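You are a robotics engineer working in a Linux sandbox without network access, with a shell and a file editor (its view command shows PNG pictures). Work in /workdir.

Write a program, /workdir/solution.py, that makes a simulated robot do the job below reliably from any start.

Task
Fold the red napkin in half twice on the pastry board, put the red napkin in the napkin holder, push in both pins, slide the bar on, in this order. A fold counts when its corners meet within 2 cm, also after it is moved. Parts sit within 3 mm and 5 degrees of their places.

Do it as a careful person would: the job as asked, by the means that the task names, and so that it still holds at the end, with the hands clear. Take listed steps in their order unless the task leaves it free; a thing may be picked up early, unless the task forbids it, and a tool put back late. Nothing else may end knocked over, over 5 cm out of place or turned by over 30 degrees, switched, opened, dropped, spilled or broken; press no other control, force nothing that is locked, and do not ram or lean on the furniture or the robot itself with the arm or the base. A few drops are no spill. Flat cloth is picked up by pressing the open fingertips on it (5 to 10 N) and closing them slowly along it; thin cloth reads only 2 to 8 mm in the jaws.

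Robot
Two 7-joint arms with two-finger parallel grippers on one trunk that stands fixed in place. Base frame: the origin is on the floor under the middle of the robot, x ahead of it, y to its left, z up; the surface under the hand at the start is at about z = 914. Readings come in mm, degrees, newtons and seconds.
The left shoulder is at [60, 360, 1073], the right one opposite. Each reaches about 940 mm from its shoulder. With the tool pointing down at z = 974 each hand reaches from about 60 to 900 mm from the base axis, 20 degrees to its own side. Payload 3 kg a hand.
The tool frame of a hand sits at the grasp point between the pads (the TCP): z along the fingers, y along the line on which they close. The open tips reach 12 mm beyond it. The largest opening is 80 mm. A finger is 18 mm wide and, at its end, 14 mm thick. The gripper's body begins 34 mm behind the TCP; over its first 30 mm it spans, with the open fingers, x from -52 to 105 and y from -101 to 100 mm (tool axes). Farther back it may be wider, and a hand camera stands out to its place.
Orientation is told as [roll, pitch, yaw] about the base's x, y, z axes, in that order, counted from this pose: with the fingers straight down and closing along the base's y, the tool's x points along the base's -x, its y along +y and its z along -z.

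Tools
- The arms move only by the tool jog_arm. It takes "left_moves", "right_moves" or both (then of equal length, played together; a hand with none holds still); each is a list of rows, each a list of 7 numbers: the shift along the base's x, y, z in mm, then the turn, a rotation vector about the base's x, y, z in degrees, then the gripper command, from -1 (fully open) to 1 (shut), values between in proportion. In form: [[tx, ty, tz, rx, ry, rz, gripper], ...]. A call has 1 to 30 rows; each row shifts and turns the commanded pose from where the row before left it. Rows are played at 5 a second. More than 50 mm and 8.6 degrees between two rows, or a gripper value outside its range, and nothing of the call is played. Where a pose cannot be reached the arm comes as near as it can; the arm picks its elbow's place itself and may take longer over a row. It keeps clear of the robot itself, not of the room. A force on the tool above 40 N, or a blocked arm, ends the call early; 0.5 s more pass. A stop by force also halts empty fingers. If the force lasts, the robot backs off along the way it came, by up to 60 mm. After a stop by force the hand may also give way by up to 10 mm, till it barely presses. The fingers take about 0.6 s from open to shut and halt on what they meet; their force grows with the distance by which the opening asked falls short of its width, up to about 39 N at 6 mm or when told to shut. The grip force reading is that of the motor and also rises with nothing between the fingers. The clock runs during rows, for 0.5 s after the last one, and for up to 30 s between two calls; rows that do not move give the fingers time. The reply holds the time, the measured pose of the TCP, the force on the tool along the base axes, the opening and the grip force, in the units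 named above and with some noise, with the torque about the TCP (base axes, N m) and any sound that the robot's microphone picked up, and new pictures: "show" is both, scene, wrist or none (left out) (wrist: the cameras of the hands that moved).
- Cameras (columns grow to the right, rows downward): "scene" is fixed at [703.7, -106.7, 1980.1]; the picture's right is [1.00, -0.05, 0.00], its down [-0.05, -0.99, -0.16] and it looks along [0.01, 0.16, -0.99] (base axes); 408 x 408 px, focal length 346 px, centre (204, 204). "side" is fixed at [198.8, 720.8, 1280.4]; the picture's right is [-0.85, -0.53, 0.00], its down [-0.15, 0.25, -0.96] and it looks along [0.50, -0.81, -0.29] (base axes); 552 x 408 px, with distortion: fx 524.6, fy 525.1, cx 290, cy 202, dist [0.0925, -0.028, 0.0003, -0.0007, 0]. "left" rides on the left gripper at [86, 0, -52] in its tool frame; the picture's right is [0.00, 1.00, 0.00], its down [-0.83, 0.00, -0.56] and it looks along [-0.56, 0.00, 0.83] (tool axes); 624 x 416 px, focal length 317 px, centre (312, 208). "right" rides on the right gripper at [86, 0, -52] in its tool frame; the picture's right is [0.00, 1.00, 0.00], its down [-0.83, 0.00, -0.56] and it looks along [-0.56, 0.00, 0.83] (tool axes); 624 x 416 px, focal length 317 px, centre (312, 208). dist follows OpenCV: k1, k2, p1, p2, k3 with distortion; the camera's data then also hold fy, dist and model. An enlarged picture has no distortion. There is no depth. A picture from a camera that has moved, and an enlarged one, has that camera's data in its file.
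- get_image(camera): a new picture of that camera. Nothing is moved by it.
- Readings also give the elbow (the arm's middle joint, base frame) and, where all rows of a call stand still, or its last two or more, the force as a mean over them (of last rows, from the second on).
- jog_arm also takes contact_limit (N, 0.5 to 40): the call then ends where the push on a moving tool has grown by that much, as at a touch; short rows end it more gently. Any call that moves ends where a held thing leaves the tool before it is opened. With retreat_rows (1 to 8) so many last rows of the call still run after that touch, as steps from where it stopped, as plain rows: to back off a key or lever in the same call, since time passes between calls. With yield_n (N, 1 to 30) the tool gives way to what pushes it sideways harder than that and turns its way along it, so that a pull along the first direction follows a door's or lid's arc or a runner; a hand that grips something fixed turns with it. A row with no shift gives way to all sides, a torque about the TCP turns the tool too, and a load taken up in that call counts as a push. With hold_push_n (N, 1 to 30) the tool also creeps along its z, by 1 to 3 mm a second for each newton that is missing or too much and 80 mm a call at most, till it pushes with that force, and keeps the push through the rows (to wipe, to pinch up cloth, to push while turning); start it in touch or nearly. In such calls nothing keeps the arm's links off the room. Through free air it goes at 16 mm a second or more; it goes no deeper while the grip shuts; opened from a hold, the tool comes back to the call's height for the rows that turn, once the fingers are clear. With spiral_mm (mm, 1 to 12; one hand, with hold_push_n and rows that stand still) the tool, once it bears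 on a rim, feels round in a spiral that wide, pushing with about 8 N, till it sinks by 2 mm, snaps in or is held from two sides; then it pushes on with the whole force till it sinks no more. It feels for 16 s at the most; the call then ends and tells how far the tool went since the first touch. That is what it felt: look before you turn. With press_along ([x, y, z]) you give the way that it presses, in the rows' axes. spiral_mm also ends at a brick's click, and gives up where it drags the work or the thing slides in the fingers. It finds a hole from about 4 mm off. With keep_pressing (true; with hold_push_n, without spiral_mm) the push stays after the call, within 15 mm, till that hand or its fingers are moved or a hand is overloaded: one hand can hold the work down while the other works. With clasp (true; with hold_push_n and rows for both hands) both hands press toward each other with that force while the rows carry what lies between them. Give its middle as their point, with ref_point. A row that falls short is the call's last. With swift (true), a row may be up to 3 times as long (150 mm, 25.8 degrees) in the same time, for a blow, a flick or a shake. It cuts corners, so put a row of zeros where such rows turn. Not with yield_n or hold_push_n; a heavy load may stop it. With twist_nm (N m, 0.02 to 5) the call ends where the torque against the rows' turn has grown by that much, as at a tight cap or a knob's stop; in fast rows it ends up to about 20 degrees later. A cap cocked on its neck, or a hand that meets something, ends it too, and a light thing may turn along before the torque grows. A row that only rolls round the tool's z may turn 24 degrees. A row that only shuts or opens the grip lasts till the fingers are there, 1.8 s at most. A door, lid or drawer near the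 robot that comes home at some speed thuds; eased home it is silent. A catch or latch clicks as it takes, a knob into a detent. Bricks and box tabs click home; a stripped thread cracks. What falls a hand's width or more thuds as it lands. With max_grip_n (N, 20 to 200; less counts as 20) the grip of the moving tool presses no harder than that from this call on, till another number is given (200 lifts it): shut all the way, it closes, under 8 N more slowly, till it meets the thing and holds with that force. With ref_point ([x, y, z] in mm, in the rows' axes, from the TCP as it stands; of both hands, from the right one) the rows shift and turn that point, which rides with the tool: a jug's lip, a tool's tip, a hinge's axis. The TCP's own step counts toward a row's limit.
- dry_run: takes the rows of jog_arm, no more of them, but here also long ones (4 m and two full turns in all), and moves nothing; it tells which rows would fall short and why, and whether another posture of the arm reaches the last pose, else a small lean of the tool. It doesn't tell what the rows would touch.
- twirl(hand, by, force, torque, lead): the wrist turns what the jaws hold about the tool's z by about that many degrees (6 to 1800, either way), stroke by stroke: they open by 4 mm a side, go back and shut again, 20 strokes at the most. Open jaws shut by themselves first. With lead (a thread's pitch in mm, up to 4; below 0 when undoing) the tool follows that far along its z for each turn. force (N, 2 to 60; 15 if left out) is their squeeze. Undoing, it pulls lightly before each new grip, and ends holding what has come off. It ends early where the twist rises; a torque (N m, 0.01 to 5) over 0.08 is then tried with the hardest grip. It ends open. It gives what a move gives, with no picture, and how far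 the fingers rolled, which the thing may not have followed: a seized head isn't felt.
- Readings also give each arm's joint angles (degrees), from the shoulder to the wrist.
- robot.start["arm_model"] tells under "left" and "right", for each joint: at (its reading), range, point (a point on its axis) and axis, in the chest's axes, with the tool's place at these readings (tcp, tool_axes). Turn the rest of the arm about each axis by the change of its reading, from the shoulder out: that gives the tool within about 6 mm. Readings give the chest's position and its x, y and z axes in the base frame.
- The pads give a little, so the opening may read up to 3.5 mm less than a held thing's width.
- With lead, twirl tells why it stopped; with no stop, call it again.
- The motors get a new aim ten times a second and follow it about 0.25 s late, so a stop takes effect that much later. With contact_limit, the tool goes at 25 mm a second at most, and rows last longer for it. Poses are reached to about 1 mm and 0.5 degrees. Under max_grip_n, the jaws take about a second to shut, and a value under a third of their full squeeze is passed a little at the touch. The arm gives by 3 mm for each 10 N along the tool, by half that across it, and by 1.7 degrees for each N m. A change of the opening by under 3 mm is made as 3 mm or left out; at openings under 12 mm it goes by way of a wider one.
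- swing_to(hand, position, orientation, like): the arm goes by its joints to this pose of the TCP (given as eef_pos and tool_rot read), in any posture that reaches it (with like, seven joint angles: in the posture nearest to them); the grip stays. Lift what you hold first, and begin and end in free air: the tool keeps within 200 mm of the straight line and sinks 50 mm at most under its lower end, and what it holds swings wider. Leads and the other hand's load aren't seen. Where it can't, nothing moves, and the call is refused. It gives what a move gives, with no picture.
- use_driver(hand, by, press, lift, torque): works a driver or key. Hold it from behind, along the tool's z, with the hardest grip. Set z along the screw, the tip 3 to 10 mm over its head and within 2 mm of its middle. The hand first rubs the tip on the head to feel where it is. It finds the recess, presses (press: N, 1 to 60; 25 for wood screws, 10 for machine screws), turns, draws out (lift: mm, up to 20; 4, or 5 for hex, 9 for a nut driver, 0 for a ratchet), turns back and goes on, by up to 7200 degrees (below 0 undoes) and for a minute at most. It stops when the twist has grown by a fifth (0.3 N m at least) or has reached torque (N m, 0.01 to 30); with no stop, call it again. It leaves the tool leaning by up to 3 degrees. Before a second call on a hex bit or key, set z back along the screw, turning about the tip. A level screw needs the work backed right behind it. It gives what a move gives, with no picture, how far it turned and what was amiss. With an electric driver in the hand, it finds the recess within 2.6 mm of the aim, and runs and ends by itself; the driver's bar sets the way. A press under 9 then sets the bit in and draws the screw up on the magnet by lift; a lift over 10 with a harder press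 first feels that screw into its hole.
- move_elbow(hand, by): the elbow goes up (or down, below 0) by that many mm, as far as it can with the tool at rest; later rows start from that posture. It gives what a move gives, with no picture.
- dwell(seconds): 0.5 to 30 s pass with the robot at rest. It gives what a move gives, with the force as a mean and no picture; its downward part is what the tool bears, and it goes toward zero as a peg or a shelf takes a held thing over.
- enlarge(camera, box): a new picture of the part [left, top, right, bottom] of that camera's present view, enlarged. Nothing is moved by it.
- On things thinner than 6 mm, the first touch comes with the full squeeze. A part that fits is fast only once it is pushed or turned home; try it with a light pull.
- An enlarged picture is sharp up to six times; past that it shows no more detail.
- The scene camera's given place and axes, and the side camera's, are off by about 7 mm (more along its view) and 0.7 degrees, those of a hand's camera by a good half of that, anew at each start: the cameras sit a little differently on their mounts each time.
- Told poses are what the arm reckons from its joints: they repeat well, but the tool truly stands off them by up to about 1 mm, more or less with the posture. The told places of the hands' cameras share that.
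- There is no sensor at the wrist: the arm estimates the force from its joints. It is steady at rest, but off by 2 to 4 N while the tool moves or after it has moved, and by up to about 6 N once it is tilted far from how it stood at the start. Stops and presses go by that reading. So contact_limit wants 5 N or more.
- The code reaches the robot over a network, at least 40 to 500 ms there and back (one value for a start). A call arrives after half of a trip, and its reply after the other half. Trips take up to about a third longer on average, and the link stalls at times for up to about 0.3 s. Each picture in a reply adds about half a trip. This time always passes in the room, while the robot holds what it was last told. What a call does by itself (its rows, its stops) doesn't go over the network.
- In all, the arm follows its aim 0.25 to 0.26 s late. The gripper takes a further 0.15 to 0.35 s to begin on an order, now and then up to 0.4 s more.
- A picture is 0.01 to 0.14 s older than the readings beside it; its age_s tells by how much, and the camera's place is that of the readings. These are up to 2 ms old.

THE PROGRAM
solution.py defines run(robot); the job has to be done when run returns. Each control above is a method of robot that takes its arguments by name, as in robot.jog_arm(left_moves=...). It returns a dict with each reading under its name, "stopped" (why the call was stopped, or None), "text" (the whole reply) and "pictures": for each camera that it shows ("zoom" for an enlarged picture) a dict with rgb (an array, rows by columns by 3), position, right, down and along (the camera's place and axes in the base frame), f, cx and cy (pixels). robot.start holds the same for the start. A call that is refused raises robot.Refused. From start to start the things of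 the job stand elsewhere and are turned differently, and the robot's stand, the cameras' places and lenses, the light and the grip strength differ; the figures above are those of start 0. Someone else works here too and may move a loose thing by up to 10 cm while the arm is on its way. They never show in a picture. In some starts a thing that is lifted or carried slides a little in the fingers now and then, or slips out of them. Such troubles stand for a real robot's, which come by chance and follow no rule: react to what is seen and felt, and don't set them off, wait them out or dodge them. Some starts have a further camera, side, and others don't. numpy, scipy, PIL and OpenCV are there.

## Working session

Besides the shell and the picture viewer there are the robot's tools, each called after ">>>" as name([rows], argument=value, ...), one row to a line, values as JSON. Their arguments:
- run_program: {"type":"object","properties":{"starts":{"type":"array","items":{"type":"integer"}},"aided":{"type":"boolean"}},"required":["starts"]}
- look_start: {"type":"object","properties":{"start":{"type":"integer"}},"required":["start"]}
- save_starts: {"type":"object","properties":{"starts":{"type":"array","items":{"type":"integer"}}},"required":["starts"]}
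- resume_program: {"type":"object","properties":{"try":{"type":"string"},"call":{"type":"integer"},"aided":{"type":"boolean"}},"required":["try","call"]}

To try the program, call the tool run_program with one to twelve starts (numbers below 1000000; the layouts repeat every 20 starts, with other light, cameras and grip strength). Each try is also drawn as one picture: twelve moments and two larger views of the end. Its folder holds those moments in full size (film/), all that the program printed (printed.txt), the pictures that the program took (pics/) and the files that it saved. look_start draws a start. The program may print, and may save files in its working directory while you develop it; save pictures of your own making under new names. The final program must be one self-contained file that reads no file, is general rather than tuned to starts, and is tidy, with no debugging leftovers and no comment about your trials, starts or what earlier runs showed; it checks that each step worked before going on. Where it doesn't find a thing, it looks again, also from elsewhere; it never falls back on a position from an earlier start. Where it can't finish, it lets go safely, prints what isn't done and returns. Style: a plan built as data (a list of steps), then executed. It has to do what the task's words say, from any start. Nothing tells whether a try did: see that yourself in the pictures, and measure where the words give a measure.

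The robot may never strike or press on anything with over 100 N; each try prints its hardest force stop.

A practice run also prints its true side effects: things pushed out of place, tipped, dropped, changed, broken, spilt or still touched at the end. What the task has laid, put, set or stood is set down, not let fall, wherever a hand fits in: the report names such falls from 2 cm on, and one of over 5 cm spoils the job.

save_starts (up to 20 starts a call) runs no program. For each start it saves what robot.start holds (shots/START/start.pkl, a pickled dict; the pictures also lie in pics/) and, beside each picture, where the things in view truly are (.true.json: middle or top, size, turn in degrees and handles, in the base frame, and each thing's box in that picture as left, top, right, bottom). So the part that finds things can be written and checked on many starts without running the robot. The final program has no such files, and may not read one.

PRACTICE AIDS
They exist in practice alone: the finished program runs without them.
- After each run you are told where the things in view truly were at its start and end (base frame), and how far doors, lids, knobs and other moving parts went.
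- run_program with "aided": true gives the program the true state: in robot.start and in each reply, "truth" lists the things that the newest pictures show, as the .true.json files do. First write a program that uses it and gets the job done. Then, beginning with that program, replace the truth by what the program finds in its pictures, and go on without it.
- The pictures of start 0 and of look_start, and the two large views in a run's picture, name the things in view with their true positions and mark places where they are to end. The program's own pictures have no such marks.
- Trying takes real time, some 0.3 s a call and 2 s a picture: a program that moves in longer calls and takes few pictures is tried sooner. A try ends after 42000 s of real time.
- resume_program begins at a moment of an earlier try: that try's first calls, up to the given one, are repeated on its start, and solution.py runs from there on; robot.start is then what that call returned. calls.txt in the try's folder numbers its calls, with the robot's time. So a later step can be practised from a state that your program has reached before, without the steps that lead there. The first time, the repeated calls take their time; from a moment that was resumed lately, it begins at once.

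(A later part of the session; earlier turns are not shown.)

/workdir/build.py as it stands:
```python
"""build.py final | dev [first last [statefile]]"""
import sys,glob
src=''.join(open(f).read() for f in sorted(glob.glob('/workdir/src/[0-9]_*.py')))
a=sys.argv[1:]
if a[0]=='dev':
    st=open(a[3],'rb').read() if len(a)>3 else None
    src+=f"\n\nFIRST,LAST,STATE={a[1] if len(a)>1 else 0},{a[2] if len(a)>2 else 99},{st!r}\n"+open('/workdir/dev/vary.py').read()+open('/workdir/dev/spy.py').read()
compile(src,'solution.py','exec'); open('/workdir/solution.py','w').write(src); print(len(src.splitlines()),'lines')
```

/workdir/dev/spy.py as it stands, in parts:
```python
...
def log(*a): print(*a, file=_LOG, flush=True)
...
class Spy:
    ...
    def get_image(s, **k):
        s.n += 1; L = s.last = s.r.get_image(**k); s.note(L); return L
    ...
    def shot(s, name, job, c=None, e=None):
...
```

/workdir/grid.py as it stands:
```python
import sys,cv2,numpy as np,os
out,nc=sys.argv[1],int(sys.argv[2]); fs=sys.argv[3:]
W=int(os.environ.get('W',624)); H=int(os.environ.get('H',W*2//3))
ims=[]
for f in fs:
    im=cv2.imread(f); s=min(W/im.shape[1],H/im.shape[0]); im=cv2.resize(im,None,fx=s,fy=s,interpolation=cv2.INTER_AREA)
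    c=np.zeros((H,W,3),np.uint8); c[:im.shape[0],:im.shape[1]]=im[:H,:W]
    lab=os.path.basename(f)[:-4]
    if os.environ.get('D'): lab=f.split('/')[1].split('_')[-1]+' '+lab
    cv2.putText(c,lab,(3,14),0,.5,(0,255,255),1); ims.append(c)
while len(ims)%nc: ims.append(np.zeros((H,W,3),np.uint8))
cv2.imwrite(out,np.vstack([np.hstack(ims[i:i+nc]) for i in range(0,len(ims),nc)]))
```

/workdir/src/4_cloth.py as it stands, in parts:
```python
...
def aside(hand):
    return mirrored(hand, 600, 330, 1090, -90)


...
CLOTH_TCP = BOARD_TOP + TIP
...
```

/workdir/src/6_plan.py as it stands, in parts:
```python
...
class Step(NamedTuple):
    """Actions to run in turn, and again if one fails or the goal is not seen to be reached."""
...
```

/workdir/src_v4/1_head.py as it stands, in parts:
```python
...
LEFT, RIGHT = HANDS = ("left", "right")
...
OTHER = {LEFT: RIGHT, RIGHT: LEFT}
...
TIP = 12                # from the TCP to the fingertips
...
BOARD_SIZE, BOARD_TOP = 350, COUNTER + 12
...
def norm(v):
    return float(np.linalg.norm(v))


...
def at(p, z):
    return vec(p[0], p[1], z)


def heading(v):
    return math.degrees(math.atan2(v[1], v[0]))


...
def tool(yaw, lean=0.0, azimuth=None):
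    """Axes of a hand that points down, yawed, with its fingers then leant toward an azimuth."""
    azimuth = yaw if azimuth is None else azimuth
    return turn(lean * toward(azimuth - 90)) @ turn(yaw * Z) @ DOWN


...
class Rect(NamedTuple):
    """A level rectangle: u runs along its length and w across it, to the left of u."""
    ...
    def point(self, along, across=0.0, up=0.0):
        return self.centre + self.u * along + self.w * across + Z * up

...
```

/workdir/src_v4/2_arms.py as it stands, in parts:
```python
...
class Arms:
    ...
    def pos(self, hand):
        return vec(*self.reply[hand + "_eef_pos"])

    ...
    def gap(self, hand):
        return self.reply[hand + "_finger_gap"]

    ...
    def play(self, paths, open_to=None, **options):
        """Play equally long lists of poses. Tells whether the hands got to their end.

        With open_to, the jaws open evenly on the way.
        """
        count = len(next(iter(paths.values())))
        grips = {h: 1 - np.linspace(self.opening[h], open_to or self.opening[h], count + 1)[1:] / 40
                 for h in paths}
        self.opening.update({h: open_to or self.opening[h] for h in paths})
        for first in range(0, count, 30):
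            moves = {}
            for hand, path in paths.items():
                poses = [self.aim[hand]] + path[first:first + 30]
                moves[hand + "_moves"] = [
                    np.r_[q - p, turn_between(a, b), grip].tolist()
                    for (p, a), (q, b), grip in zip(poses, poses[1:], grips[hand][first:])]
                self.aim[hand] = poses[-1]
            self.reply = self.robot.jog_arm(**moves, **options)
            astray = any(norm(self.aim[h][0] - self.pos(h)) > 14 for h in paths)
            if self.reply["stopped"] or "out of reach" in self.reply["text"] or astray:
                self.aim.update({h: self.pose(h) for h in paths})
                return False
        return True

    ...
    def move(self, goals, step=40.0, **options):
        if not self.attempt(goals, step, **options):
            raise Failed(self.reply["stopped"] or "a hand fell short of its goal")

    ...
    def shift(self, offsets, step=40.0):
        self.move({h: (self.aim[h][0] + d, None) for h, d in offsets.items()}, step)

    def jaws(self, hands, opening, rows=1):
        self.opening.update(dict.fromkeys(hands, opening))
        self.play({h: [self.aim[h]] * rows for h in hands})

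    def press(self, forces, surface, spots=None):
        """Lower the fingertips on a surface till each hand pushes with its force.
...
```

```bash
cd /workdir && sed -n '/the napkin$/,/def slide_napkin/p' src_v3b/4_cloth.py | sed -n '1,220p'
```

```text
# ---------------------------------------------------------------- the napkin

CLOTH_TCP = BOARD_TOP + TIP
BITE1 = 36
BITE2 = 42


class Fold(NamedTuple):
    arc: list       # legs with a look after each, through (distance short of the far edge, height)
    yaw: float      # of the hands at the end
    lean: float
    ends: dict      # how far past the arc's end and left of the middle each hand goes


FIRST_FOLD = Fold([[(175, 108), (145, 108)], [(118, 96), (72, 48)], [(30, 8)]], 45, 0,
                  {LEFT: (2, 131), RIGHT: (4, -129)})
SECOND_FOLD = Fold([[(175, 110), (145, 110)], [(128, 103), (75, 52)], [(35, 14)]], 65, 20,
                   {LEFT: (1, 54), RIGHT: (4, -56)})


def look_at_board(job):
    for x, y, z in [(700, 130, 1130), (740, 170, 1230), (640, 230, 1230)]:
        job.arms.opening.update(dict.fromkeys(HANDS, 80))
        job.arms.move({h: mirrored(h, x, y, z, -90) for h in HANDS})
        views = [job.view(h) for h in HANDS]
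        with suppress(Failed):
            job.board = find_board(views)
            return views
    raise Failed("the pastry board is not in view")


def survey(job):
    """The napkin as it lies on the board; it is looked at anew once the arms have moved."""
    if job.surveyed is not job.arms.reply:
        views = look_at_board(job)
        job.napkin = napkin_rect(napkin_outline(views, job.board), job.board.yaw)
        job.surveyed = job.arms.reply
    return job.napkin


def measures(job, length, width):
    """Whether the napkin's outline has these shares of its full size."""
    napkin = survey(job)
    return all(-28 < size - share * NAPKIN < 14
               for size, share in ((napkin.length, length), (napkin.width, width)))


def lies_square(job):
    napkin, board = survey(job), job.board
    return (abs(napkin.yaw - board.yaw) < 7 and board.margin(napkin.corners()).min() > -20
            and all(board.margin(napkin.corner(-1, side)) > 14 for side in (-1, 1)))


def lies_lengthwise(job):
    return lies_square(job) and job.napkin.length - job.napkin.width > NAPKIN / 4


def square_up(job):
    """Slide the open napkin wholly on to the board, in line with its edges."""
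    arms, board, napkin = job.arms, job.board, job.napkin
    edge = napkin.point(-napkin.length / 2)
    along = max((edge - board.centre) @ board.u, 25 - BOARD_SIZE / 2)
    starts = {h: edge + napkin.u * 190 + napkin.w * 118 * SIDE[h] for h in HANDS}
    ends = {h: board.point(along + 190, 118 * SIDE[h], 2) for h in HANDS}
    arms.opening.update(dict.fromkeys(HANDS, 14))
    farthest = {h: max(starts[h], ends[h], key=lambda p: norm(p - SHOULDER[h])) for h in HANDS}
    arms.move({h: (starts[h] + 70 * Z, reaching(h, farthest[h] + 70 * Z, -45 * SIDE[h],
                                                -45 * SIDE[h])) for h in HANDS})
    arms.press(dict.fromkeys(HANDS, 4), BOARD_TOP + 1)
    arms.shift({h: ends[h] - starts[h] for h in HANDS}, step=8)
    arms.shift(dict.fromkeys(HANDS, 50 * Z))


def corner_below(job, hand, guess, end):
    """A hand's close look at the napkin's corner on its side, at the near (-1) or far end."""
    outline = napkin_outline([job.view(hand)], job.board)
    return napkin_corner(outline, guess, job.napkin.u * end, job.napkin.w * SIDE[hand])


def pinch_corners(job, guesses, bite, roll, slack):
    """Pinch so much of near corners' diagonals: one fingertip on the cloth, one on the board.

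    The roll makes up for the cloth's thickness. Gives the corners' places before the pinch.
    """
    arms, napkin = job.arms, job.napkin
    inward = {h: unit(napkin.u - napkin.w * SIDE[h]) for h in guesses}
    inset = {h: (bite - 8) / 2 * inward[h] for h in guesses}
    arms.opening.update(dict.fromkeys(guesses, bite + 8))
    arms.move({h: (at(p + inset[h], CLOTH_TCP + 55),
                   tool(napkin.yaw - 135 * SIDE[h], roll, heading(inward[h])))
               for h, p in guesses.items()})
    arms.settle(guesses)
    corners = {h: corner_below(job, h, p, -1) for h, p in guesses.items()}
    arms.press(dict.fromkeys(guesses, 7), BOARD_TOP, {h: corners[h] + inset[h] for h in guesses})
    if slack:
        arms.shift({h: -napkin.w * SIDE[h] * slack for h in guesses}, step=3)
    arms.jaws(guesses, 0, rows=2)
    arms.shift(dict.fromkeys(guesses, 18 * Z), step=10)
    check_held(job, guesses)
    return corners


def check_held(job, hands):
    for hand in hands:
        if not job.arms.holds(hand):
            raise Failed(f"the {hand} hand holds nothing")


def lay_over(job, fold):
    """Draw the held corners back till the far edge is in reach, then lay them on that edge."""
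    arms, board, width = job.arms, job.board, job.napkin.width
    half = (fold.ends[LEFT][1] - fold.ends[RIGHT][1]) / 2
    far = Rect(at(board.point(max(-5, 750 - board.centre[0])), CLOTH_TCP), board.yaw)
    job.napkin = job.napkin._replace(yaw=board.yaw)
    arms.move({h: (far.point(-258, half * SIDE[h], 57), None) for h in HANDS}, step=18)
    begin = {h: arms.aim[h][1] for h in HANDS}
    for leg, share in zip(fold.arc, (0.6, 0.88, 1.0)):
        goals = {}
        for hand in HANDS:
            end_yaw = far.yaw - fold.yaw * SIDE[hand]
            last = far.point(-25, half * SIDE[hand], 50)
            axes = tool(end_yaw, max(fold.lean, least_lean(hand, (last, end_yaw, end_yaw))))
            on, over = share * vec(*fold.ends[hand]) + (0, (1 - share) * half * SIDE[hand])
            goals[hand] = (*[far.point(on - short, over, up) for short, up in leg],
                           turn(share * turn_between(begin[hand], axes)) @ begin[hand])
        arms.move(goals, step=16 if share < 1 else 12)
        check_held(job, HANDS)
        if share < 1:
            with suppress(Failed):
                left, right = [corner_below(job, h, far.point(0, width / 2 * SIDE[h]), 1)
                               for h in HANDS]
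                skew = wrap(heading(left - right) - 90 - board.yaw, 360) * width / NAPKIN
                far = Rect(at((left + right) / 2, CLOTH_TCP), board.yaw + skew)
    arms.jaws(HANDS, 50)
    arms.shift({h: 50 * Z + 8 * far.u + 10 * far.w * SIDE[h] for h in HANDS}, step=20)
    job.napkin = Rect(at(far.point(-NAPKIN / 4), BOARD_TOP + 2), far.yaw, NAPKIN / 2, width)


def fold_once(job):
    if not measures(job, 1, 1):
        raise Failed("the napkin does not lie open")
    pinch_corners(job, {h: job.napkin.corner(-1, SIDE[h]) for h in HANDS}, BITE1, roll=1.2, slack=7)
    lay_over(job, FIRST_FOLD)


def fold_again(job):
    """The corners are so close that the hands pinch in turn and then lean apart."""
    if not lies_lengthwise(job):
        raise Failed("the napkin does not lie folded in half")
    arms, napkin = job.arms, job.napkin
    arms.move({h: (at(napkin.corner(-1, SIDE[h]) + napkin.w * out, CLOTH_TCP + 75),
                   tool(napkin.yaw - 130 * SIDE[h])) for h, out in ((LEFT, 0), (RIGHT, -140))})
    pinch_corners(job, {LEFT: napkin.corner(-1, 1)}, BITE2, roll=2, slack=0)
    arms.move({LEFT: (arms.aim[LEFT][0] - 8 * napkin.w, tool(napkin.yaw - 100, 20))}, step=10)
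    pinch_corners(job, {RIGHT: napkin.corner(-1, -1) - 8 * napkin.u}, 40, roll=1.6, slack=7)
    arms.move({RIGHT: (arms.aim[RIGHT][0] + 2 * napkin.w, tool(napkin.yaw + 100, 20))}, step=10)
    lay_over(job, SECOND_FOLD)


def comb(job, hands, layers, slant, inset):
    """Flatten far corners: one fingertip holds the cloth while the other slides out over it."""
    arms, napkin, begin = job.arms, job.napkin, 13
    out = {h: toward(napkin.yaw + slant * SIDE[h]) for h in hands}
    goals = {h: aside(h) for h in HANDS}
    for hand in hands:
        spot = napkin.corner(1, SIDE[hand]) - inset * out[hand] + 50 * Z
        yaw = napkin.yaw + (slant - 90) * SIDE[hand]
        roll = turn(2 * np.cross(out[hand], Z))
        goals[hand] = spot, roll @ reaching(hand, spot + 36 * out[hand], yaw, yaw)
        arms.opening[hand] = begin
    arms.move(goals)
    arms.press(dict.fromkeys(hands, 7), BOARD_TOP + layers)
    arms.move({h: (arms.aim[h][0] + (80 - begin) / 2 * out[h], None) for h in hands}, 3, open_to=80)
    arms.shift(dict.fromkeys(hands, 40 * Z))


def smooth_corners(job):
    comb(job, HANDS, 1, slant=22, inset=78)


def smooth_corners2(job):
    for hand in HANDS:
        comb(job, [hand], 1, slant=58, inset=70)


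def press_crease(job):
    """Flatten the second crease, which swings the upper half into line with the lower."""
    arms, napkin = job.arms, job.napkin
    arms.opening[RIGHT] = 80
    arms.move({RIGHT: (napkin.point(15 - napkin.length / 2, 0, 70), tool(napkin.yaw)),
               LEFT: aside(LEFT)})
    arms.press({RIGHT: 8}, BOARD_TOP + 4)
    arms.shift({RIGHT: 50 * Z})


def smooth_top(job):
    for hand in HANDS:
        comb(job, [hand], 3, slant=45, inset=72)


def slide_napkin(job, hand, centre, by, surface, end_yaw):
```

```bash
cd /workdir && cut -c1-190 runs/026_start23/log.txt | grep -v "view v" | grep -v "T brass\|T weight\|T pin\|T bottle\|T napkin h" | sed -n 1,95p; nproc
```

```text
VARY 15 40 2
      T red napkin 609,171,927 607,-110,927 903,-122,927 907,171,927 top 943.0 open 0.98
      T pastry board 743,17,926 y-89.0
STEP calibrate the hand cameras call 0
ACT calibrate
  #1 t=1.4/5 | l 559.6,230.1,1149.5 r0,0,0 F-1.2,-2.1,-0.2 g80.0 | r 560.1,-230,1149.9 r0,0,0 F0.2,1.2,-0.5 g80.0  
  #4 t=4.2/8 | l 659.9,190,1030.2 r-0,20,-60 F-1.6,-0.5,0.3 g80.0 | r 659.8,-190.5,1030.8 r0,20,60 F-1.4,-0.5,0 g80.0  
  #7 t=5.9/7 | l 699.1,209.8,1059.4 r-0,0,-70 F-2.4,1.2,1 g80.0 | r 699.9,-209.6,1060.1 r-0,0,70 F-0.6,1.7,-0.3 g80.0  
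  #10 t=9.0/8 | l 659.8,189.6,1019.3 r-0,0,-150 F-1.5,-0.7,-2.1 g80.0 | r 659.5,-190.1,1019.9 r-0,0,150 F0.4,-0.3,0.4 g80.0  
STEP fold the napkin in half call 12
ACT measures
  #13 t=16.1/22 | l 700.4,129.6,1130.4 r-0,0,-90 F0.1,-0.3,-1.4 g80.0 | r 699.8,-130.4,1130.1 r0,-0,90 F-0.4,0.2,-2 g80.0  
    = find_board [740.5,18.1 yaw 1.1 350x350]
    = napkin_rect [755.6,28 yaw -0.8 295x283]
GOAL measures False [755.6,28 yaw -0.8 295x283]
ACT fold_once
  #16 t=18.6/7 | l 757.1,124.9,984 r0,0,-91 F1.4,0.1,0.5 g40.0 | r 754.7,-68.6,983.9 r-0,0,89 F0.4,-0.5,0.3 g40.0  
  #17 t=19.7/6 | l 757.3,124.1,944.4 r0,0,-91 F0.1,0.1,1.7 g40.0 | r 754.5,-68.5,944.5 r-0,0,89 F-0.4,-0.2,-0.1 g40.0  
  #18 t=20.9/18 | l 757.3,123.9,939.7 r0,0,-91 F-1.8,0.9,6.7 g40.0 | r 754.6,-68.6,939.4 r-0,0,89 F0.5,0.9,5.2 g40.0  
  #19 t=21.8/24 | l 757.3,123.9,939.7 r0,0,-91 F-1.9,0.7,6.4 g40.0 | r 754.7,-68.4,939.3 r-0,0,89 F-0.2,-0.1,7.2 g40.0  
  #20 t=22.6/16 | l 757.3,124,939.7 r0,0,-91 F-2,-0.5,8.5 g40.0  
  #21 t=28.4/112 | l 757.1,123.9,939.7 r0,-0,-91 F-2.3,-1,7.5 g2.2 | r 754.7,-68.6,939.3 r-0,0,89 F1.6,1.2,4.6 g1.6  
  #22 t=29.7/21 | l 757.1,124.9,954.5 r0,0,-91 F-1.2,-1.1,-0.8 g2.0 | r 754.3,-68.4,955.9 r0,0,89 F-0.3,0.7,-1.2 g1.6  
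  #23 t=32.6/39 | l 768.2,129,1079.6 r12,-0,-89 F-1.8,-0.6,-1.5 g2.0 | r 771.8,-75.7,1079.3 r-12,0,91 F0.6,-0.4,0.4 g1.6  
  #24 t=36.8/70 | l 618.3,125.6,946.3 r12,-0,-89 F-0.8,-1.7,0.8 g1.6 | r 622.3,-79.1,946.2 r-12,0,91 F0.9,-0.8,0.3 g1.6  
  #25 t=38.2/33 | l 618.3,125.7,946.3 r12,-0,-89 F-1.3,-1.2,2.7 g50.2 | r 622.3,-79,946 r-12,0,91 F1,-0.8,0.3 g50.0  
  #26 t=39.7/8 | l 606,125.1,995.5 r12,-0,-89 F-0.1,0.5,0.1 g50.2 | r 610.7,-79,996 r-12,0,91 F0,-0.4,-0.2 g50.0  
      T red napkin 752,175,927 758,-121,926 760,-124,927 755,173,928 top 932.0 open 0.52
RES fold_once 03 -3,2,-1 12 -2,3,-1
ACT measures
  #28 t=41.7/6 | l 700.4,129.4,1129.1 r0,-0,-90 F-2.1,-2.4,-2.8 g80.0 | r 700.4,-131.4,1129.9 r0,0,90 F0.4,-0.1,0.5 g80.0  
    = find_board [741.7,17.5 yaw 0.6 350x350]
    = napkin_rect [682,24.7 yaw 0.9 147x297]
GOAL measures True [682,24.7 yaw 0.9 147x297]
STEP fold the napkin in half again call 30
ACT measures
GOAL measures False [682,24.7 yaw 0.9 147x297]
ACT fold_again
  #31 t=46.3/12 | l 684.7,-110,993 r-2,1,-179 F2.5,0.4,-1 g44.0 | r 600.3,-330.4,1090.5 r-0,0,90 F0.6,1.3,0.1 g80.0  
    = end_below [684.7, -123.6, 938.0]
  #33 t=48.6/21 | l 685.3,-110.8,942.9 r-2,1,-179 F-1.9,0.9,-2.4 g44.0  
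  #34 t=49.9/22 | l 685.1,-110.9,939.4 r-2,1,-179 F-3.4,2.1,4.4 g43.8  
  #35 t=55.7/111 | l 685.6,-110.2,940 r-2,1,-179 F-1.5,0.4,4.2 g2.8  
  #36 t=57.8/40 | l 684.8,-109.5,993.8 r-2,1,-179 F0,-0.7,-2.7 g2.8  
  #37 t=60.5/51 | l 682.7,4.1,1045.6 r4,-0,-179 F-1.5,-0.7,-1 g2.8  
      T red napkin 746,152,927 671,-19,965 744,-28,1042 749,150,928 top 1060.0 open 0.31
    = end_below [675.5, 146.9, 938.0]
  #39 t=63.0/44 | l 676.3,83.6,995.1 r12,0,-179 F-1.1,0.2,-1.5 g2.8  
      T red napkin 746,152,927 667,37,932 741,56,997 749,150,928 top 1011.0 open 0.28
    = end_below [674.8, 147.9, 938.0]
  #41 t=65.0/41 | l 675.2,118,952.2 r15,0,-179 F-1.1,-0.2,-0.1 g2.8  
  #42 t=66.2/25 | l 675.2,118,952.2 r15,0,-179 F-1.1,-0.3,-0.2 g39.8  
  #43 t=68.2/18 | l 675.1,152.5,1003 r15,0,-179 F-1.1,0,-1.7 g39.8  
      T red napkin 746,152,927 667,46,930 743,155,933 749,150,927 top 958.0 open 0.27
RES fold_again 03 -3,2,0 12 -76,-109,-3
ACT measures
  #45 t=71.3/9 | l 700.1,129.3,1129.4 r-0,0,-90 F0.2,-1.6,0.3 g79.8 | r 700.4,-130.4,1129.8 r0,0,90 F-0.3,0.2,0.2 g80.0  
    = find_board [740.9,18.9 yaw 1.0 350x350]
    = napkin_rect [677,74.3 yaw 2.9 148x151]
GOAL measures True [677,74.3 yaw 2.9 148x151]
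STEP put the napkin in the holder call 47
ACT survey
ACT look_for_holder
  #48 t=74.2/8 | l 600.3,330.2,1088.7 r-0,-0,-90 F0.3,-0.8,0.6 g79.8 | r 691.1,-370.4,1094.6 r0,-0,90 F-0.3,1.2,0.1 g80.0  
    = find_holder [689,-299 yaw 0.5 210x210]
ACT carry_napkin
  #50 t=78.3/13 | r 680.7,13.3,998.1 r2,0,3 F-0.4,0.7,-1.4 g48.0  
  #51 t=80.3/15 | r 680.5,14,945.6 r2,0,3 F0.1,-0.4,-0.2 g48.0  
  #52 t=81.5/17 | r 680.8,13.9,939.6 r2,0,3 F0,0.1,5.7 g48.0  
  #53 t=82.3/16 | r 680.8,13.9,939.6 r2,-0,3 F-0.8,-0.5,7.6 g48.0  
  #54 t=83.8/34 | r 681.4,14.3,941.5 r3,-0,3 F0.6,-1.6,9.5 g9.6  
      T red napkin 748,140,927 668,32,929 745,144,932 751,138,927 top 957.0 open 0.24
      T pastry board 743,18,926 y-89.0
PROBE 9.6 3,-4,-5 -77,-112,-3 0,0,0 6,-6,-5
  #56 t=85.4/41 | r 681.5,4,978.1 r2,0,3 F0.2,-0.3,-1.1 g2.8  
      T red napkin 753,117,927 672,12,958 750,117,932 756,114,927 top 991.0 open 0.22
PROBE 2.8 3,0,-5 -78,-105,26 0,0,0 6,-3,-5
  #58 t=90.9/132 | r 690.1,-334.1,943.2 r-0,-0,0 F0.5,4.2,8.3 g2.8  
      T red napkin 766,-211,923 683,-327,929 764,-214,929 769,-217,924 top 967.0 open 0.24
PROBE 2.8 2,3,-6 -81,-113,0 0,0,0 5,-3,-5
  #60 t=93.1/28 | r 690,-334.6,943.3 r-0,-0,0 F1.1,0.7,-0.1 g69.6  
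      T red napkin 766,-212,923 682,-326,926 764,-215,928 769,-218,924 top 952.0 open 0.26
PROBE 69.6 2,3,-5 -82,-111,-2 0,0,0 5,-3,-4
  #62 t=94.5/4 | r 689.8,-334.5,988.1 r-0,0,0 F0.4,-0.7,0.4 g69.6  
RES carry_napkin 03 -3,6,-1 12 -82,-111,-2
END real 1190
2
```

```bash
cd /workdir && cut -c1-190 runs/027_start23/log.txt | grep -v "view v" | grep -v "T brass\|T weight\|T pin\|T bottle\|T napkin h" | sed -n 1,40p; sed -n '/def pinch_edge/,/def end_below/p' src_v4/4_cloth.py | head -70; cat start0/pics/000_scene.true.json 2>/dev/null | head -c 1500
```

```text
      T red napkin 752,175,927 758,-121,926 760,-124,927 755,173,928 top 932.0 open 0.52
      T pastry board 743,17,926 y-89.0
STEP x call 0
ACT fold_again
  #1 t=46.0/10 | l 684.5,-106.1,993.2 r-0,0,-179 F0.6,0,0 g51.0 | r 600.6,-329.8,1090.1 r-0,0,90 F-0.1,0.3,0.1 g80.0  
    = end_below [684.7, -123.1, 938.0]
  #3 t=47.4/5 | l 685.6,-104.7,963.2 r-2,0,-179 F-1.1,0.4,-0.1 g51.0  
  #4 t=48.3/3 | l 684.6,-103.6,963.1 r-2,0,-179 F-1.4,0.2,-0.8 g51.0  
  #5 t=49.4/5 | l 684.2,-103.7,945.1 r-2,0,-179 F-0.4,0.3,0.1 g51.0  
  #6 t=50.6/14 | l 684.5,-103.6,939.4 r-2,0,-179 F-2.2,1.5,6 g50.8  
  #7 t=51.4/9 | l 684.6,-103.6,939.3 r-2,0,-179 F-3,2,7.1 g50.8  
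  #8 t=54.1/24 | l 684.2,-105.3,939.7 r-3,0,-179 F-0.7,-4.6,6.6 g17.2  
  #9 t=59.9/45 | l 684.2,-104.3,939.6 r-4,0,-179 F-1.9,-3.3,6.3 g3.0  
  #10 t=61.9/22 | l 684.4,-104,994.8 r-4,0,-179 F-0.6,0,0.4 g3.0  
      T red napkin 750,145,927 737,-138,975 736,-134,990 754,138,928 top 1005.0 open 0.45
      T pastry board 743,19,926 y-89.0
  #12 t=64.9/28 | l 682.2,5.2,1048.1 r7,0,-179 F-1.1,-0.9,-0.5 g3.0  
      T red napkin 750,145,927 739,-27,1035 743,-7,1034 754,139,928 top 1058.0 open 0.29
    = end_below [679.9, 140.9, 938.0]
      T red napkin 750,145,927 739,-27,1034 743,-7,1034 754,139,928 top 1058.0 open 0.29
  #15 t=67.5/18 | l 680.7,80.1,997.4 r20,0,-179 F-0.3,1.5,-1 g2.8  
      T red napkin 750,145,927 739,47,992 745,69,986 754,139,928 top 1007.0 open 0.26
    = end_below [678.9, 141.9, 938.0]
      T red napkin 750,145,927 739,47,992 744,68,985 754,139,928 top 1007.0 open 0.26
  #18 t=69.7/14 | l 678.9,114.1,955.2 r25,0,-179 F-1.3,-0.4,-0.5 g2.8  
      T red napkin 750,145,927 743,88,951 745,109,945 754,139,928 top 966.0 open 0.24
  #20 t=71.2/11 | l 678.9,114.4,954.9 r25,0,-179 F-1.2,-0.4,-0.3 g17.8  
  #21 t=73.2/12 | l 679.1,149.4,1005.5 r25,0,-179 F0.8,-1.8,-4 g17.8  
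      T red napkin 750,145,927 746,148,930 736,169,928 754,138,928 top 954.0 open 0.27
RES fold_again spread 36 14,-24,-1 10,-21,2 0,0,0 18,-31,0
ACT survey
  #23 t=76.6/6 | l 700.4,130.9,1130 r-0,0,-90 F-1.6,-1.6,0.4 g80.0 | r 699.7,-128.8,1130.4 r0,0,90 F-1.1,-0.9,0.8 g80.0  
END real 249
def pinch_edge(job, fold, way):
    """Pinch the near edge, with one fingertip on the cloth and the other on the board."""
    arms, hands = job.arms, fold.sides
    inward = (fold.bite - 8) / 2 * way.u
    spots = {h: way.corner(-1, side) - fold.inset * side * way.w for h, side in hands.items()}
    goals = {h: aside(h) for h in HANDS}
    for hand, side in hands.items():
        above = at(spots[hand] + inward, CLOTH_TCP + 55)
        axes = reaching(hand, above, way.yaw - 90 * side, job.napkin.yaw)
        goals[hand] = above, turn(-fold.roll * way.w) @ axes
        arms.opening[hand] = fold.bite + 8
    arms.move(goals)
    arms.settle(hands)
    spots = {h: edge_below(job, h, spots[h], way, -1, side, fold.inset) + inward
             for h, side in hands.items()}
    arms.press(dict.fromkeys(hands, 7), BOARD_TOP,
               {h: spots[h] - TIP * arms.aim[h][1][:, 2] for h in hands})
    arms.jaws(hands, 0, rows=2)
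    arms.shift(dict.fromkeys(hands, 18 * Z), step=10)
    check_held(job, hands)


def lay_over(job, fold, far, width):
    """Draw the cloth straight till its far edge is at a line, then lay the held edge on that."""
    arms, hands = job.arms, fold.sides
    across = {h: (width / 2 - fold.inset) * side for h, side in hands.items()}
    arms.move({h: (far.point(-258, across[h], 57), None) for h in hands}, step=18)
    for leg, share in zip(fold.arc, (0.3, 0.8, 1.0)):
        goals = {}
        for hand, side in hands.items():
            axes = tool(far.yaw - 90 * side, -share * fold.lean, far.yaw)
            offset = at(-TIP * axes[:, 2], tip_drop(axes, 0) - TIP)
            goals[hand] = (*[far.point(-short, across[hand], up) + offset for short, up in leg], axes)
        arms.move(goals, step=14)
        check_held(job, hands)
        if share < 1:
            with suppress(Failed):
                seen = [edge_below(job, h, far.point(0, across[h]), far, 1, side, fold.inset)
                        for h, side in hands.items()]
                yaw = heading(seen[0] - seen[1]) - 90 if len(seen) == 2 else far.yaw
                middle = np.mean(seen, 0) - np.mean(list(across.values())) * far.w
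                far = Rect(at(middle, CLOTH_TCP), yaw)
    arms.jaws(hands, RELEASE)
    arms.move({h: (arms.aim[h][0] + 25 * far.u + 8 * Z, arms.aim[h][0] + 35 * far.u + 50 * Z, None)
               for h in hands}, step=12)


RELEASE = 18


def fold_once(job):
    if not measures(job, 1, 1):
        raise Failed("the napkin does not lie open")
    board = job.board
    pinch_edge(job, FOLDS[0], job.napkin)
    far = board.point(max(-15, 735 - board.centre[0]))
    lay_over(job, FOLDS[0], Rect(at(far, CLOTH_TCP), board.yaw), NAPKIN)


def fold_again(job):
    if not measures(job, 0.5, 1):
        raise Failed("the napkin does not lie folded in half")
    napkin = job.napkin
    way = Rect(napkin.centre, napkin.yaw + 90, napkin.width, napkin.length)
    pinch_edge(job, FOLDS[1], way)
    lay_over(job, FOLDS[1], Rect(at(way.point(way.length / 2 - 25), CLOTH_TCP), way.yaw), NAPKIN / 2)


def comb(job, hands, layers, slant, inset):
    """Flatten far corners: one fingertip holds the cloth while the other slides out over it."""
```

```bash
cd /workdir && cat > dev/vary.py <<'E'
SHOTS=[]
PROBE=[]
TRACE=[]
def VARY(key): pass
def corners(job):
    job.robot.get_image(camera='scene'); return np.array(job.robot.nap['own_corners'],float)
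def trial(job,col,F,O,inset,lean=0,hand=LEFT):
    arms=job.arms; C=corners(job); a,b=(C[0]+C[3])/2,(C[1]+C[2])/2
    way=Rect(at((a+b)/2,CLOTH_TCP),heading(a-b)-90)
    axes=tool(way.yaw,lean); spot=way.point(-inset,col*24.8)-at(TIP*axes[:,2],0)
    arms.opening[hand]=O
    arms.move({hand:(spot+40*Z,axes),OTHER[hand]:aside(OTHER[hand])})
    arms.press({hand:F},BOARD_TOP+2)
    arms.jaws([hand],0,rows=2); g=arms.gap(hand)
    z=arms.aim[hand][0][2]
    arms.move({hand:(at(spot,CLOTH_TCP+16),None)},step=8)
    log('TRIAL',col,F,O,inset,lean,'gap',g,arms.gap(hand))
    job.robot.shot(f'p{job.robot.n:03d}',job,job.arms.pos(hand)-15*Z,75)
    arms.move({hand:(at(spot,CLOTH_TCP),None)},step=8)
    arms.jaws([hand],O+6)
    arms.shift({hand:40*Z})
def test(job):
    for t in [(0,28,40,20),(3,16,40,20),(-3,7,40,20),(0,16,60,20),(3,10,40,0,10)]: trial(job,*t)
TEST=[Step('x',[test,survey],tries=1)]
E
python3 build.py dev 0 1 runs/026_start23/state_30.pkl
```

```text
1414 lines
```

>>> resume_program(try="026_start23", call=30, aided=true)

```text
start 23: the program ran to its end; ended at 54 s after 10 calls; force stops 0; side effects: none; picture: runs/028_start23/film.png
truly, at the start (base frame, mm): red napkin middle [757.0, 26.0, 928.0], its own corners [[609.0, 171.0, 927.0], [607.0, -110.0, 927.0], [903.0, -122.0, 927.0], [907.0, 171.0, 927.0]], 98% lying open; pastry board top [743.0, 17.0, 926.0], turned -89.0 degrees; napkin holder top [690.0, -300.0, 922.0], turned 0.0 degrees; weight bar middle [683.0, 329.0, 923.0], turned -3.0 degrees; brass pin middle [636.0, 402.0, 946.0], turned -103.0 degrees; brass pin middle [685.0, 391.0, 946.0], turned -103.0 degrees; pin block middle [661.0, 397.0, 924.0], turned -13.0 degrees; bottle stopper middle [661.0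, 254.0, 924.0], turned -174.0 degrees; napkin holder middle [690.0, -300.0, 927.0], turned 0.0 degrees; pastry board middle [743.0, 17.0, 920.0], turned -89.0 degrees
truly, at the end (base frame, mm): red napkin middle [686.0, 24.0, 927.0], its own corners [[753.0, 175.0, 927.0], [758.0, -121.0, 927.0], [760.0, -125.0, 927.0], [755.0, 173.0, 927.0]], 52% lying open; pastry board top [743.0, 17.0, 926.0], turned -89.0 degrees; napkin holder top [690.0, -300.0, 922.0], turned 0.0 degrees; weight bar middle [683.0, 329.0, 923.0], turned -3.0 degrees; brass pin middle [636.0, 402.0, 946.0], turned -103.0 degrees; brass pin middle [685.0, 391.0, 946.0], turned -103.0 degrees; pastry board middle [743.0, 17.0, 920.0], turned -89.0 degrees; napkin holder middle [690.0, -300.0, 927.0], turned 0.0 degrees; bottle stopper middle [661.0, 254.0, 924.0], turned -174.0 degrees; towel drawer middle [737.0, 172.0, 787.0], slid to 0.0 (shut 0.0, open 380.0); cutlery drawer middle [736.0, -255.0, 786.0], slid to 0.0 (shut 0.0, open 380.0); pin block middle [661.0, 397.0, 924.0], turned -13.0 degrees
truly, parts that move: towel drawer slides from 0 (shut) to 380 (open) mm: 0 at the start, 0 to 0 on the way, 0 at the end; cutlery drawer slides from 0 (shut) to 380 (open) mm: 0 at the start, 0 to 0 on the way, 0 at the end
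x: a hand fell short of its goal
Not done: x
```

```bash
cd /workdir && cut -c1-190 runs/028_start23/log.txt | head -20; sed -i 's/self.pos(h)) > 14 for/self.pos(h)) > 22 for/' src/2_arms.py; sed -i 's/(0,28,40,20)/(0,25,40,20)/' dev/vary.py; python3 build.py dev 0 1 runs/026_start23/state_30.pkl
```

```text
      T red napkin 752,175,927 758,-121,926 760,-124,927 755,173,928 top 932.0 open 0.52
      T pastry board 743,17,926 y-89.0
      T napkin holder 690,-300,922 y0.0
      T weight bar 683,329,923 y-3.0 t0; 
      T brass pin 636,402,946 y-103.0 t0; 685,391,946 y-103.0 t0; 
      T bottle stopper 661,254,924 y-174.0 t81; 
      T pin block 661,397,924 y-13.0 t0; 
STEP x call 0
ACT test
  #2 t=45.6/14 | l 736.2,25.3,978.6 r-0,0,2 F1.9,0.1,-0.9 g40.0 | r 600.2,-330.3,1090 r-0,-0,90 F0.3,1.6,0 g80.0  
  #3 t=46.6/6 | l 736.2,25.1,946.1 r-0,0,1 F0.4,1,1.1 g40.0  
  #4 t=48.3/20 | l 737.1,24.7,940.3 r-0,-1,1 F-2.6,0.2,16.2 g40.0  
  #5 t=49.1/14 | l 737.2,24.6,940.3 r-0,-1,1 F-3.9,0.8,20.6 g40.0  
FAIL test Failed('a hand fell short of its goal') 
  #6 t=51.4/37 | l 737.6,24.9,940.8 r-0,-1,1 F0.2,-1.4,1.3 g70.0  
  #7 t=52.6/12 | l 736.7,25.6,1025.3 r-0,0,1 F0.5,-0.4,-1.2 g70.0  
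  #8 t=53.5/3 | r 600.6,-330,1090 r-0,0,90 F-0.2,0,0.1 g80.0  
  #9 t=54.3/4 | r 601.6,-330,1090.1 r-0,0,90 F-2.1,0.9,0.4 g80.0  
END real 114
1414 lines
```

>>> resume_program(try="026_start23", call=30, aided=true)

```text
start 23: the program ran to its end; ended at 134 s after 64 calls; force stops 0; side effects: none; picture: runs/029_start23/film.png
truly, at the start (base frame, mm): red napkin middle [757.0, 26.0, 928.0], its own corners [[609.0, 171.0, 927.0], [607.0, -110.0, 927.0], [903.0, -122.0, 927.0], [907.0, 171.0, 927.0]], 98% lying open; pastry board top [743.0, 17.0, 926.0], turned -89.0 degrees; napkin holder top [690.0, -300.0, 922.0], turned 0.0 degrees; weight bar middle [683.0, 329.0, 923.0], turned -3.0 degrees; brass pin middle [636.0, 402.0, 946.0], turned -103.0 degrees; brass pin middle [685.0, 391.0, 946.0], turned -103.0 degrees; pin block middle [661.0, 397.0, 924.0], turned -13.0 degrees; bottle stopper middle [661.0, 254.0, 924.0], turned -174.0 degrees; napkin holder middle [690.0, -300.0, 927.0], turned 0.0 degrees; pastry board middle [743.0, 17.0, 920.0], turned -89.0 degrees
truly, at the end (base frame, mm): red napkin middle [703.0, 47.0, 928.0], its own corners [[754.0, 196.0, 927.0], [791.0, -82.0, 927.0], [805.0, -68.0, 927.0], [759.0, 186.0, 928.0]], 50% lying open; pastry board top [743.0, 17.0, 926.0], turned -89.0 degrees; napkin holder top [690.0, -300.0, 922.0], turned 0.0 degrees; weight bar middle [683.0, 329.0, 923.0], turned -3.0 degrees; brass pin middle [636.0, 402.0, 946.0], turned -103.0 degrees; brass pin middle [685.0, 391.0, 946.0], turned -103.0 degrees; bottle stopper middle [661.0, 254.0, 924.0], turned -174.0 degrees; pastry board middle [743.0, 17.0, 920.0], turned -89.0 degrees; napkin holder middle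 [690.0, -300.0, 927.0], turned 0.0 degrees; pin block middle [661.0, 397.0, 924.0], turned -13.0 degrees; towel drawer middle [737.0, 172.0, 787.0], slid to 0.0 (shut 0.0, open 380.0); cutlery drawer middle [736.0, -255.0, 786.0], slid to 0.0 (shut 0.0, open 380.0)
truly, parts that move: towel drawer slides from 0 (shut) to 380 (open) mm: 0 at the start, 0 to 0 on the way, 0 at the end; cutlery drawer slides from 0 (shut) to 380 (open) mm: 0 at the start, 0 to 0 on the way, 0 at the end; wrap drawer slides from 0 (shut) to 380 (open) mm: 0 at the start, 0 to 0 on the way, 0 at the end
Done.
```

```bash
cd /workdir && cut -c1-150 runs/029_start23/log.txt | grep -v "T [bwpn]" | head -80; D=1 W=390 python3 grid.py v/g.png 3 runs/029_start23/s_p*.png
```

```text
      T red napkin 752,175,927 758,-121,926 760,-124,927 755,173,928 top 932.0 open 0.52
STEP x call 0
ACT test
  #2 t=45.6/14 | l 736.1,25.7,978.7 r-0,-0,2 F2.2,0.8,-0.8 g40.0 | r 600.3,-330,1090.8 r-0,-0,90 F0.5,1.4,-0.8 g80.0  
  #3 t=46.6/6 | l 736.1,25,946.2 r-0,-0,1 F0.3,0.4,1 g40.0  
  #4 t=48.1/18 | l 737.2,24.5,940.2 r-0,-0,1 F-2.3,1.8,14.3 g40.0  
  #5 t=48.9/15 | l 737.3,24.5,940.1 r-0,-0,1 F-4.2,1.3,19 g40.0  
  #6 t=49.8/15 | l 737.4,24.4,940.1 r-0,-1,1 F-5,1.8,22 g40.0  
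  #7 t=50.6/16 | l 737.4,24.4,940.1 r-0,-1,1 F-6.4,2,25.2 g40.0  
  #8 t=56.4/101 | l 739.2,25,940.3 r-0,-1,2 F-1.2,3,24.9 g4.8  
  #9 t=58.4/20 | l 736.3,25.5,954.9 r-0,0,1 F-0.5,-0.5,-1.4 g1.8  
TRIAL 0 25 40 20 0 gap 4.8 1.8
      T red napkin 761,167,927 765,-114,927 776,-101,927 768,154,927 top 956.0 open 0.5
  #11 t=59.8/10 | l 736.2,25.3,940.3 r-0,-0,1 F-2.6,-0.9,2.4 g1.8  
  #12 t=61.1/13 | l 736.7,24.5,940.4 r-0,-0,1 F-1.7,-1.1,3.4 g46.0  
  #13 t=62.1/12 | l 736.4,25.2,979 r-0,0,1 F-1.6,-1.2,-1.4 g46.2  
      T red napkin 754,179,927 762,-118,927 765,-117,927 755,177,928 top 932.0 open 0.51
  #15 t=63.9/5 | l 736.9,103.6,978.5 r-0,0,2 F-0.2,-1.1,-1.3 g40.2 | r 600.8,-330.2,1090.4 r-0,-0,90 F0.7,-1.1,-0.6 g80.0  
  #16 t=64.9/6 | l 737,103.4,945.9 r-0,0,2 F-1.2,-0.4,1.1 g40.2  
  #17 t=66.1/14 | l 737.4,103.3,940.2 r-0,-0,2 F-3.4,1.2,11.1 g40.2  
  #18 t=67.0/14 | l 737.4,103.3,940.2 r-0,-0,2 F-3.8,1.8,12.8 g40.2  
  #19 t=67.8/13 | l 737.7,103.1,940.1 r-0,-0,2 F-4.7,2,16.4 g40.2  
  #20 t=73.7/55 | l 738.5,103.1,940.2 r-0,-1,2 F-1.8,0.2,15.2 g3.6  
  #21 t=75.6/15 | l 736.2,104.1,954.4 r-0,0,2 F-1.2,-2,-0.3 g1.8  
TRIAL 3 16 40 20 0 gap 3.6 1.8
      T red napkin 756,178,927 770,-108,927 784,-96,927 760,157,928 top 956.0 open 0.5
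  #23 t=77.1/9 | l 736.7,103.9,940.4 r-0,0,2 F-1.1,-2.2,2 g1.8  
  #24 t=78.5/13 | l 736.7,103.3,940.3 r-0,-0,2 F-0.1,-2.8,3.2 g45.8  
  #25 t=79.6/6 | l 736.6,103.4,978.5 r-0,-0,2 F0.6,0.1,-2 g46.2  
      T red napkin 754,186,927 770,-108,927 784,-95,927 755,183,928 top 941.0 open 0.51
  #27 t=81.3/3 | l 751.5,-34.5,978.6 r0,0,4 F-0.8,0.1,-0.4 g40.2 | r 600.8,-329.9,1090.4 r-0,0,90 F-0.6,0.2,-0.8 g80.0  
  #28 t=82.5/4 | l 751.9,-34.3,945.9 r-0,0,5 F-0.6,0.2,-0.2 g40.2  
  #29 t=83.7/7 | l 752,-34.7,940.4 r-0,0,5 F-0.9,1.1,4 g40.2  
  #30 t=84.5/8 | l 752.1,-34.7,940.3 r-0,0,5 F-1.2,1.4,5.9 g40.2  
  #31 t=90.4/72 | l 752,-35.3,940.4 r-0,-0,5 F0.5,-0.1,5 g2.2  
  #32 t=91.7/11 | l 751.2,-34.5,954.6 r-0,0,5 F-0.9,0,-2.8 g2.2  
TRIAL -3 7 40 20 0 gap 2.2 2.2
      T red napkin 757,183,927 773,-105,927 793,-63,927 757,181,928 top 950.0 open 0.5
  #34 t=93.1/10 | l 751.5,-34.7,940.6 r-0,0,5 F-2.4,-0.5,2.6 g2.2  
  #35 t=94.8/13 | l 751.8,-35.5,940.6 r-0,0,5 F-1.4,-0.4,2.4 g45.8  
  #36 t=95.9/6 | l 751.4,-34.2,978.7 r-0,0,5 F-0.6,1.2,-0.7 g46.0  
      T red napkin 757,183,927 773,-103,927 791,-82,927 757,181,928 top 943.0 open 0.51
  #38 t=97.3/2 | l 749.3,41.5,978.9 r-0,0,5 F-0.1,-2,-1.8 g60.0 | r 601,-330.3,1090.2 r0,-0,90 F0.9,0.3,0 g80.0  
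  #39 t=98.3/3 | l 749.6,42.4,946.2 r-0,0,5 F-0.6,1.4,1.2 g60.0  
  #40 t=99.6/8 | l 749.8,42.8,940.2 r0,-0,6 F-2.7,1.6,10.2 g60.0  
  #41 t=100.4/7 | l 750.2,42.6,940.1 r0,-0,6 F-3.2,2.3,14.7 g60.0  
  #42 t=101.2/7 | l 750.1,42.6,940.1 r0,-0,6 F-2.2,2.6,16 g60.0  
  #43 t=107.1/50 | l 751.1,41.9,940.2 r-0,-0,6 F-0.8,0.8,14.8 g4.4  
  #44 t=109.0/21 | l 749.3,42.5,954.6 r-0,0,6 F-0.2,0.3,-0.8 g2.4  
TRIAL 0 16 60 20 0 gap 4.4 2.4
      T red napkin 772,163,927 791,-75,927 807,-47,927 775,155,928 top 970.0 open 0.46
  #46 t=110.5/11 | l 749.4,42.2,940.5 r-0,0,6 F-0.5,0.6,2.3 g2.4  
  #47 t=112.1/14 | l 749.7,42.2,940.4 r-0,0,6 F-0.4,-0.4,2.8 g65.4  
  #48 t=113.2/6 | l 749.6,42.6,978.2 r-0,0,6 F-0.5,0.8,-0.7 g65.6  
      T red napkin 751,191,927 781,-99,927 798,-82,927 755,185,928 top 941.0 open 0.5
  #50 t=114.4/2 | l 759.5,122.1,978 r-0,-10,8 F-0.7,-1.1,-0.3 g39.6 | r 601.1,-329.9,1090.1 r0,-0,90 F0.9,-0.1,-0.2 g80.0  
  #51 t=115.5/3 | l 759.9,121.9,946.6 r-0,-10,8 F-2.2,0.2,-0.7 g39.6  
  #52 t=116.7/7 | l 759.8,121.5,941.5 r-0,-10,8 F-3.2,-1.1,5.4 g39.6  
  #53 t=117.7/8 | l 760,121.4,941.5 r-0,-10,8 F-3.3,-1.1,7 g39.6  
  #54 t=118.5/7 | l 759.8,121.4,941.5 r-0,-10,8 F-2,-0.9,8.8 g39.6  
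  #55 t=124.4/61 | l 760,121.3,941.4 r-0,-10,8 F-0.9,-1.4,8.4 g3.2  
  #56 t=125.7/17 | l 759.7,122,955 r-0,-10,8 F-1,-1.4,-0.3 g3.2  
TRIAL 3 10 40 0 10 gap 3.2 3.2
      T red napkin 765,173,927 791,-82,927 805,-69,927 763,161,928 top 959.0 open 0.47
  #58 t=127.2/16 | l 760,121.7,941.4 r-0,-10,8 F1,0.9,4.4 g3.2  
  #59 t=129.5/29 | l 760,121.7,941.9 r-0,-10,8 F0.2,0.4,-0.1 g46.4  
  #60 t=130.5/8 | l 759.8,121.9,978.6 r-0,-10,8 F-0.7,0.1,-1.3 g46.4  
ACT survey
  #61 t=133.6/7 | l 699.1,129.7,1131.2 r-0,0,-90 F-0.4,0.1,-1.2 g80.0 | r 700.3,-129.6,1129.4 r0,0,90 F-0.2,-0.3,-0.4 g80.0  
      T red napkin 754,196,927 791,-82,927 805,-68,927 759,186,928 top 946.0 open 0.5
    view v062_survey_l
    view v063_survey_r
END real 845
```

View /workdir/v/g.png

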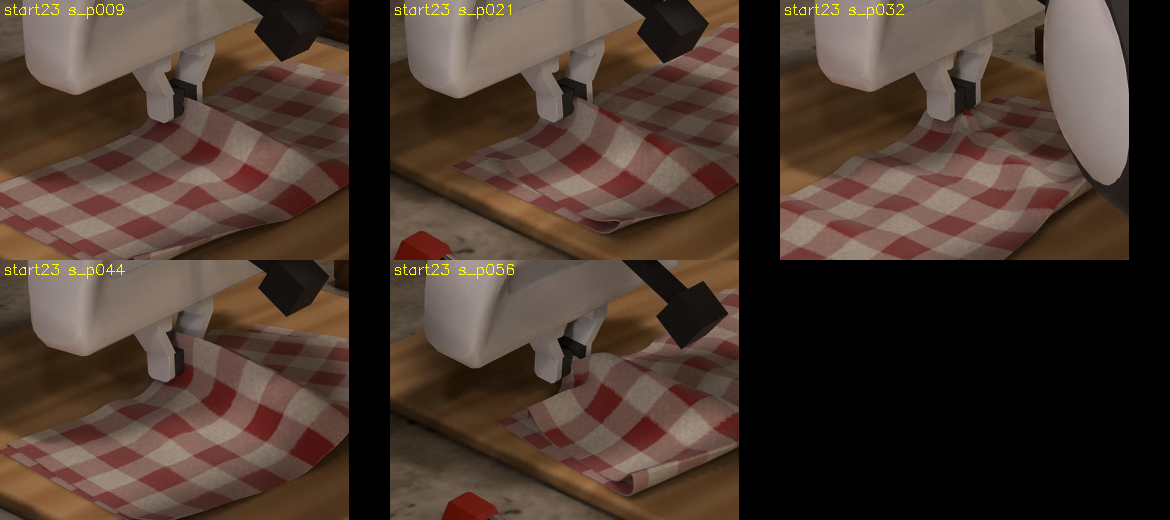

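```bash
cd /workdir && cat > dev/vary.py <<'E'
SHOTS=[]
PROBE=[]
TRACE=[]
def VARY(key): pass
def corners(job):
    job.robot.get_image(camera='scene'); return np.array(job.robot.nap['own_corners'],float)
def short(job,tag,hand):
    job.robot.shot(f'p{job.robot.n:03d}',job,job.arms.pos(hand)-15*Z,75)
    C=np.array(job.robot.nap['own_corners'],float)
    log('TRIAL',tag,'gap',job.arms.gap(hand),'lower',round(norm(C[0]-C[1])),'top',round(norm(C[2]-C[3])))
def trial(job,col,F,O,O2,inset,lean=0,rows=15,hand=LEFT):
    arms=job.arms; C=corners(job); a,b=(C[0]+C[3])/2,(C[1]+C[2])/2
    log('TRIAL',col,F,O,O2,inset,lean,rows)
    way=Rect(at((a+b)/2,CLOTH_TCP),heading(a-b)-90)
    axes=tool(way.yaw,lean); spot=way.point(-inset,col*24.8)-at(TIP*axes[:,2],0)
    arms.opening[hand]=O
    arms.move({hand:(spot+40*Z,axes),OTHER[hand]:aside(OTHER[hand])})
    z=arms.press({hand:F},BOARD_TOP+2)[hand]
    arms.play({hand:[arms.aim[hand]]*rows},open_to=O2); short(job,'gathered',hand)
    arms.move({hand:(at(spot,z+5),None)},step=4)
    arms.jaws([hand],0,rows=2)
    arms.move({hand:(at(spot,CLOTH_TCP+20),None)},step=8); short(job,'lifted',hand)
    arms.move({hand:(at(spot,CLOTH_TCP),None)},step=8)
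    arms.jaws([hand],60)
    arms.shift({hand:40*Z})
def test(job):
    for t in [(0,9,80,28,22),(0,18,80,28,22)]: trial(job,*t)
TEST=[Step('x',[test],tries=1)]
E
python3 build.py dev 0 1 runs/026_start23/state_30.pkl
```

```text
1418 lines
```

>>> resume_program(try="026_start23", call=30, aided=true)

```text
start 23: the program ran to its end; ended at 82 s after 31 calls; force stops 0; side effects: none; picture: runs/030_start23/film.png
truly, at the start (base frame, mm): red napkin middle [757.0, 26.0, 928.0], its own corners [[609.0, 171.0, 927.0], [607.0, -110.0, 927.0], [903.0, -122.0, 927.0], [907.0, 171.0, 927.0]], 98% lying open; pastry board top [743.0, 17.0, 926.0], turned -89.0 degrees; napkin holder top [690.0, -300.0, 922.0], turned 0.0 degrees; weight bar middle [683.0, 329.0, 923.0], turned -3.0 degrees; brass pin middle [636.0, 402.0, 946.0], turned -103.0 degrees; brass pin middle [685.0, 391.0, 946.0], turned -103.0 degrees; pin block middle [661.0, 397.0, 924.0], turned -13.0 degrees; bottle stopper middle [661.0, 254.0, 924.0], turned -174.0 degrees; napkin holder middle [690.0, -300.0, 927.0], turned 0.0 degrees; pastry board middle [743.0, 17.0, 920.0], turned -89.0 degrees
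truly, at the end (base frame, mm): red napkin middle [696.0, 20.0, 930.0], its own corners [[778.0, 131.0, 927.0], [778.0, -82.0, 927.0], [781.0, -84.0, 927.0], [781.0, 122.0, 928.0]], 44% lying open; pastry board top [743.0, 17.0, 926.0], turned -89.0 degrees; napkin holder top [690.0, -300.0, 922.0], turned 0.0 degrees; weight bar middle [683.0, 329.0, 923.0], turned -3.0 degrees; brass pin middle [636.0, 402.0, 946.0], turned -103.0 degrees; brass pin middle [685.0, 391.0, 946.0], turned -103.0 degrees; pastry board middle [743.0, 17.0, 920.0], turned -89.0 degrees; napkin holder middle [690.0, -300.0, 927.0], turned 0.0 degrees; towel drawer middle [737.0, 172.0, 787.0], slid to 0.0 (shut 0.0, open 380.0); bottle stopper middle [661.0, 254.0, 924.0], turned -174.0 degrees; cutlery drawer middle [736.0, -255.0, 786.0], slid to 0.0 (shut 0.0, open 380.0); pin block middle [661.0, 397.0, 924.0], turned -13.0 degrees
truly, parts that move: towel drawer slides from 0 (shut) to 380 (open) mm: 0 at the start, 0 to 0 on the way, 0 at the end; cutlery drawer slides from 0 (shut) to 380 (open) mm: 0 at the start, 0 to 0 on the way, 0 at the end
Done.
```

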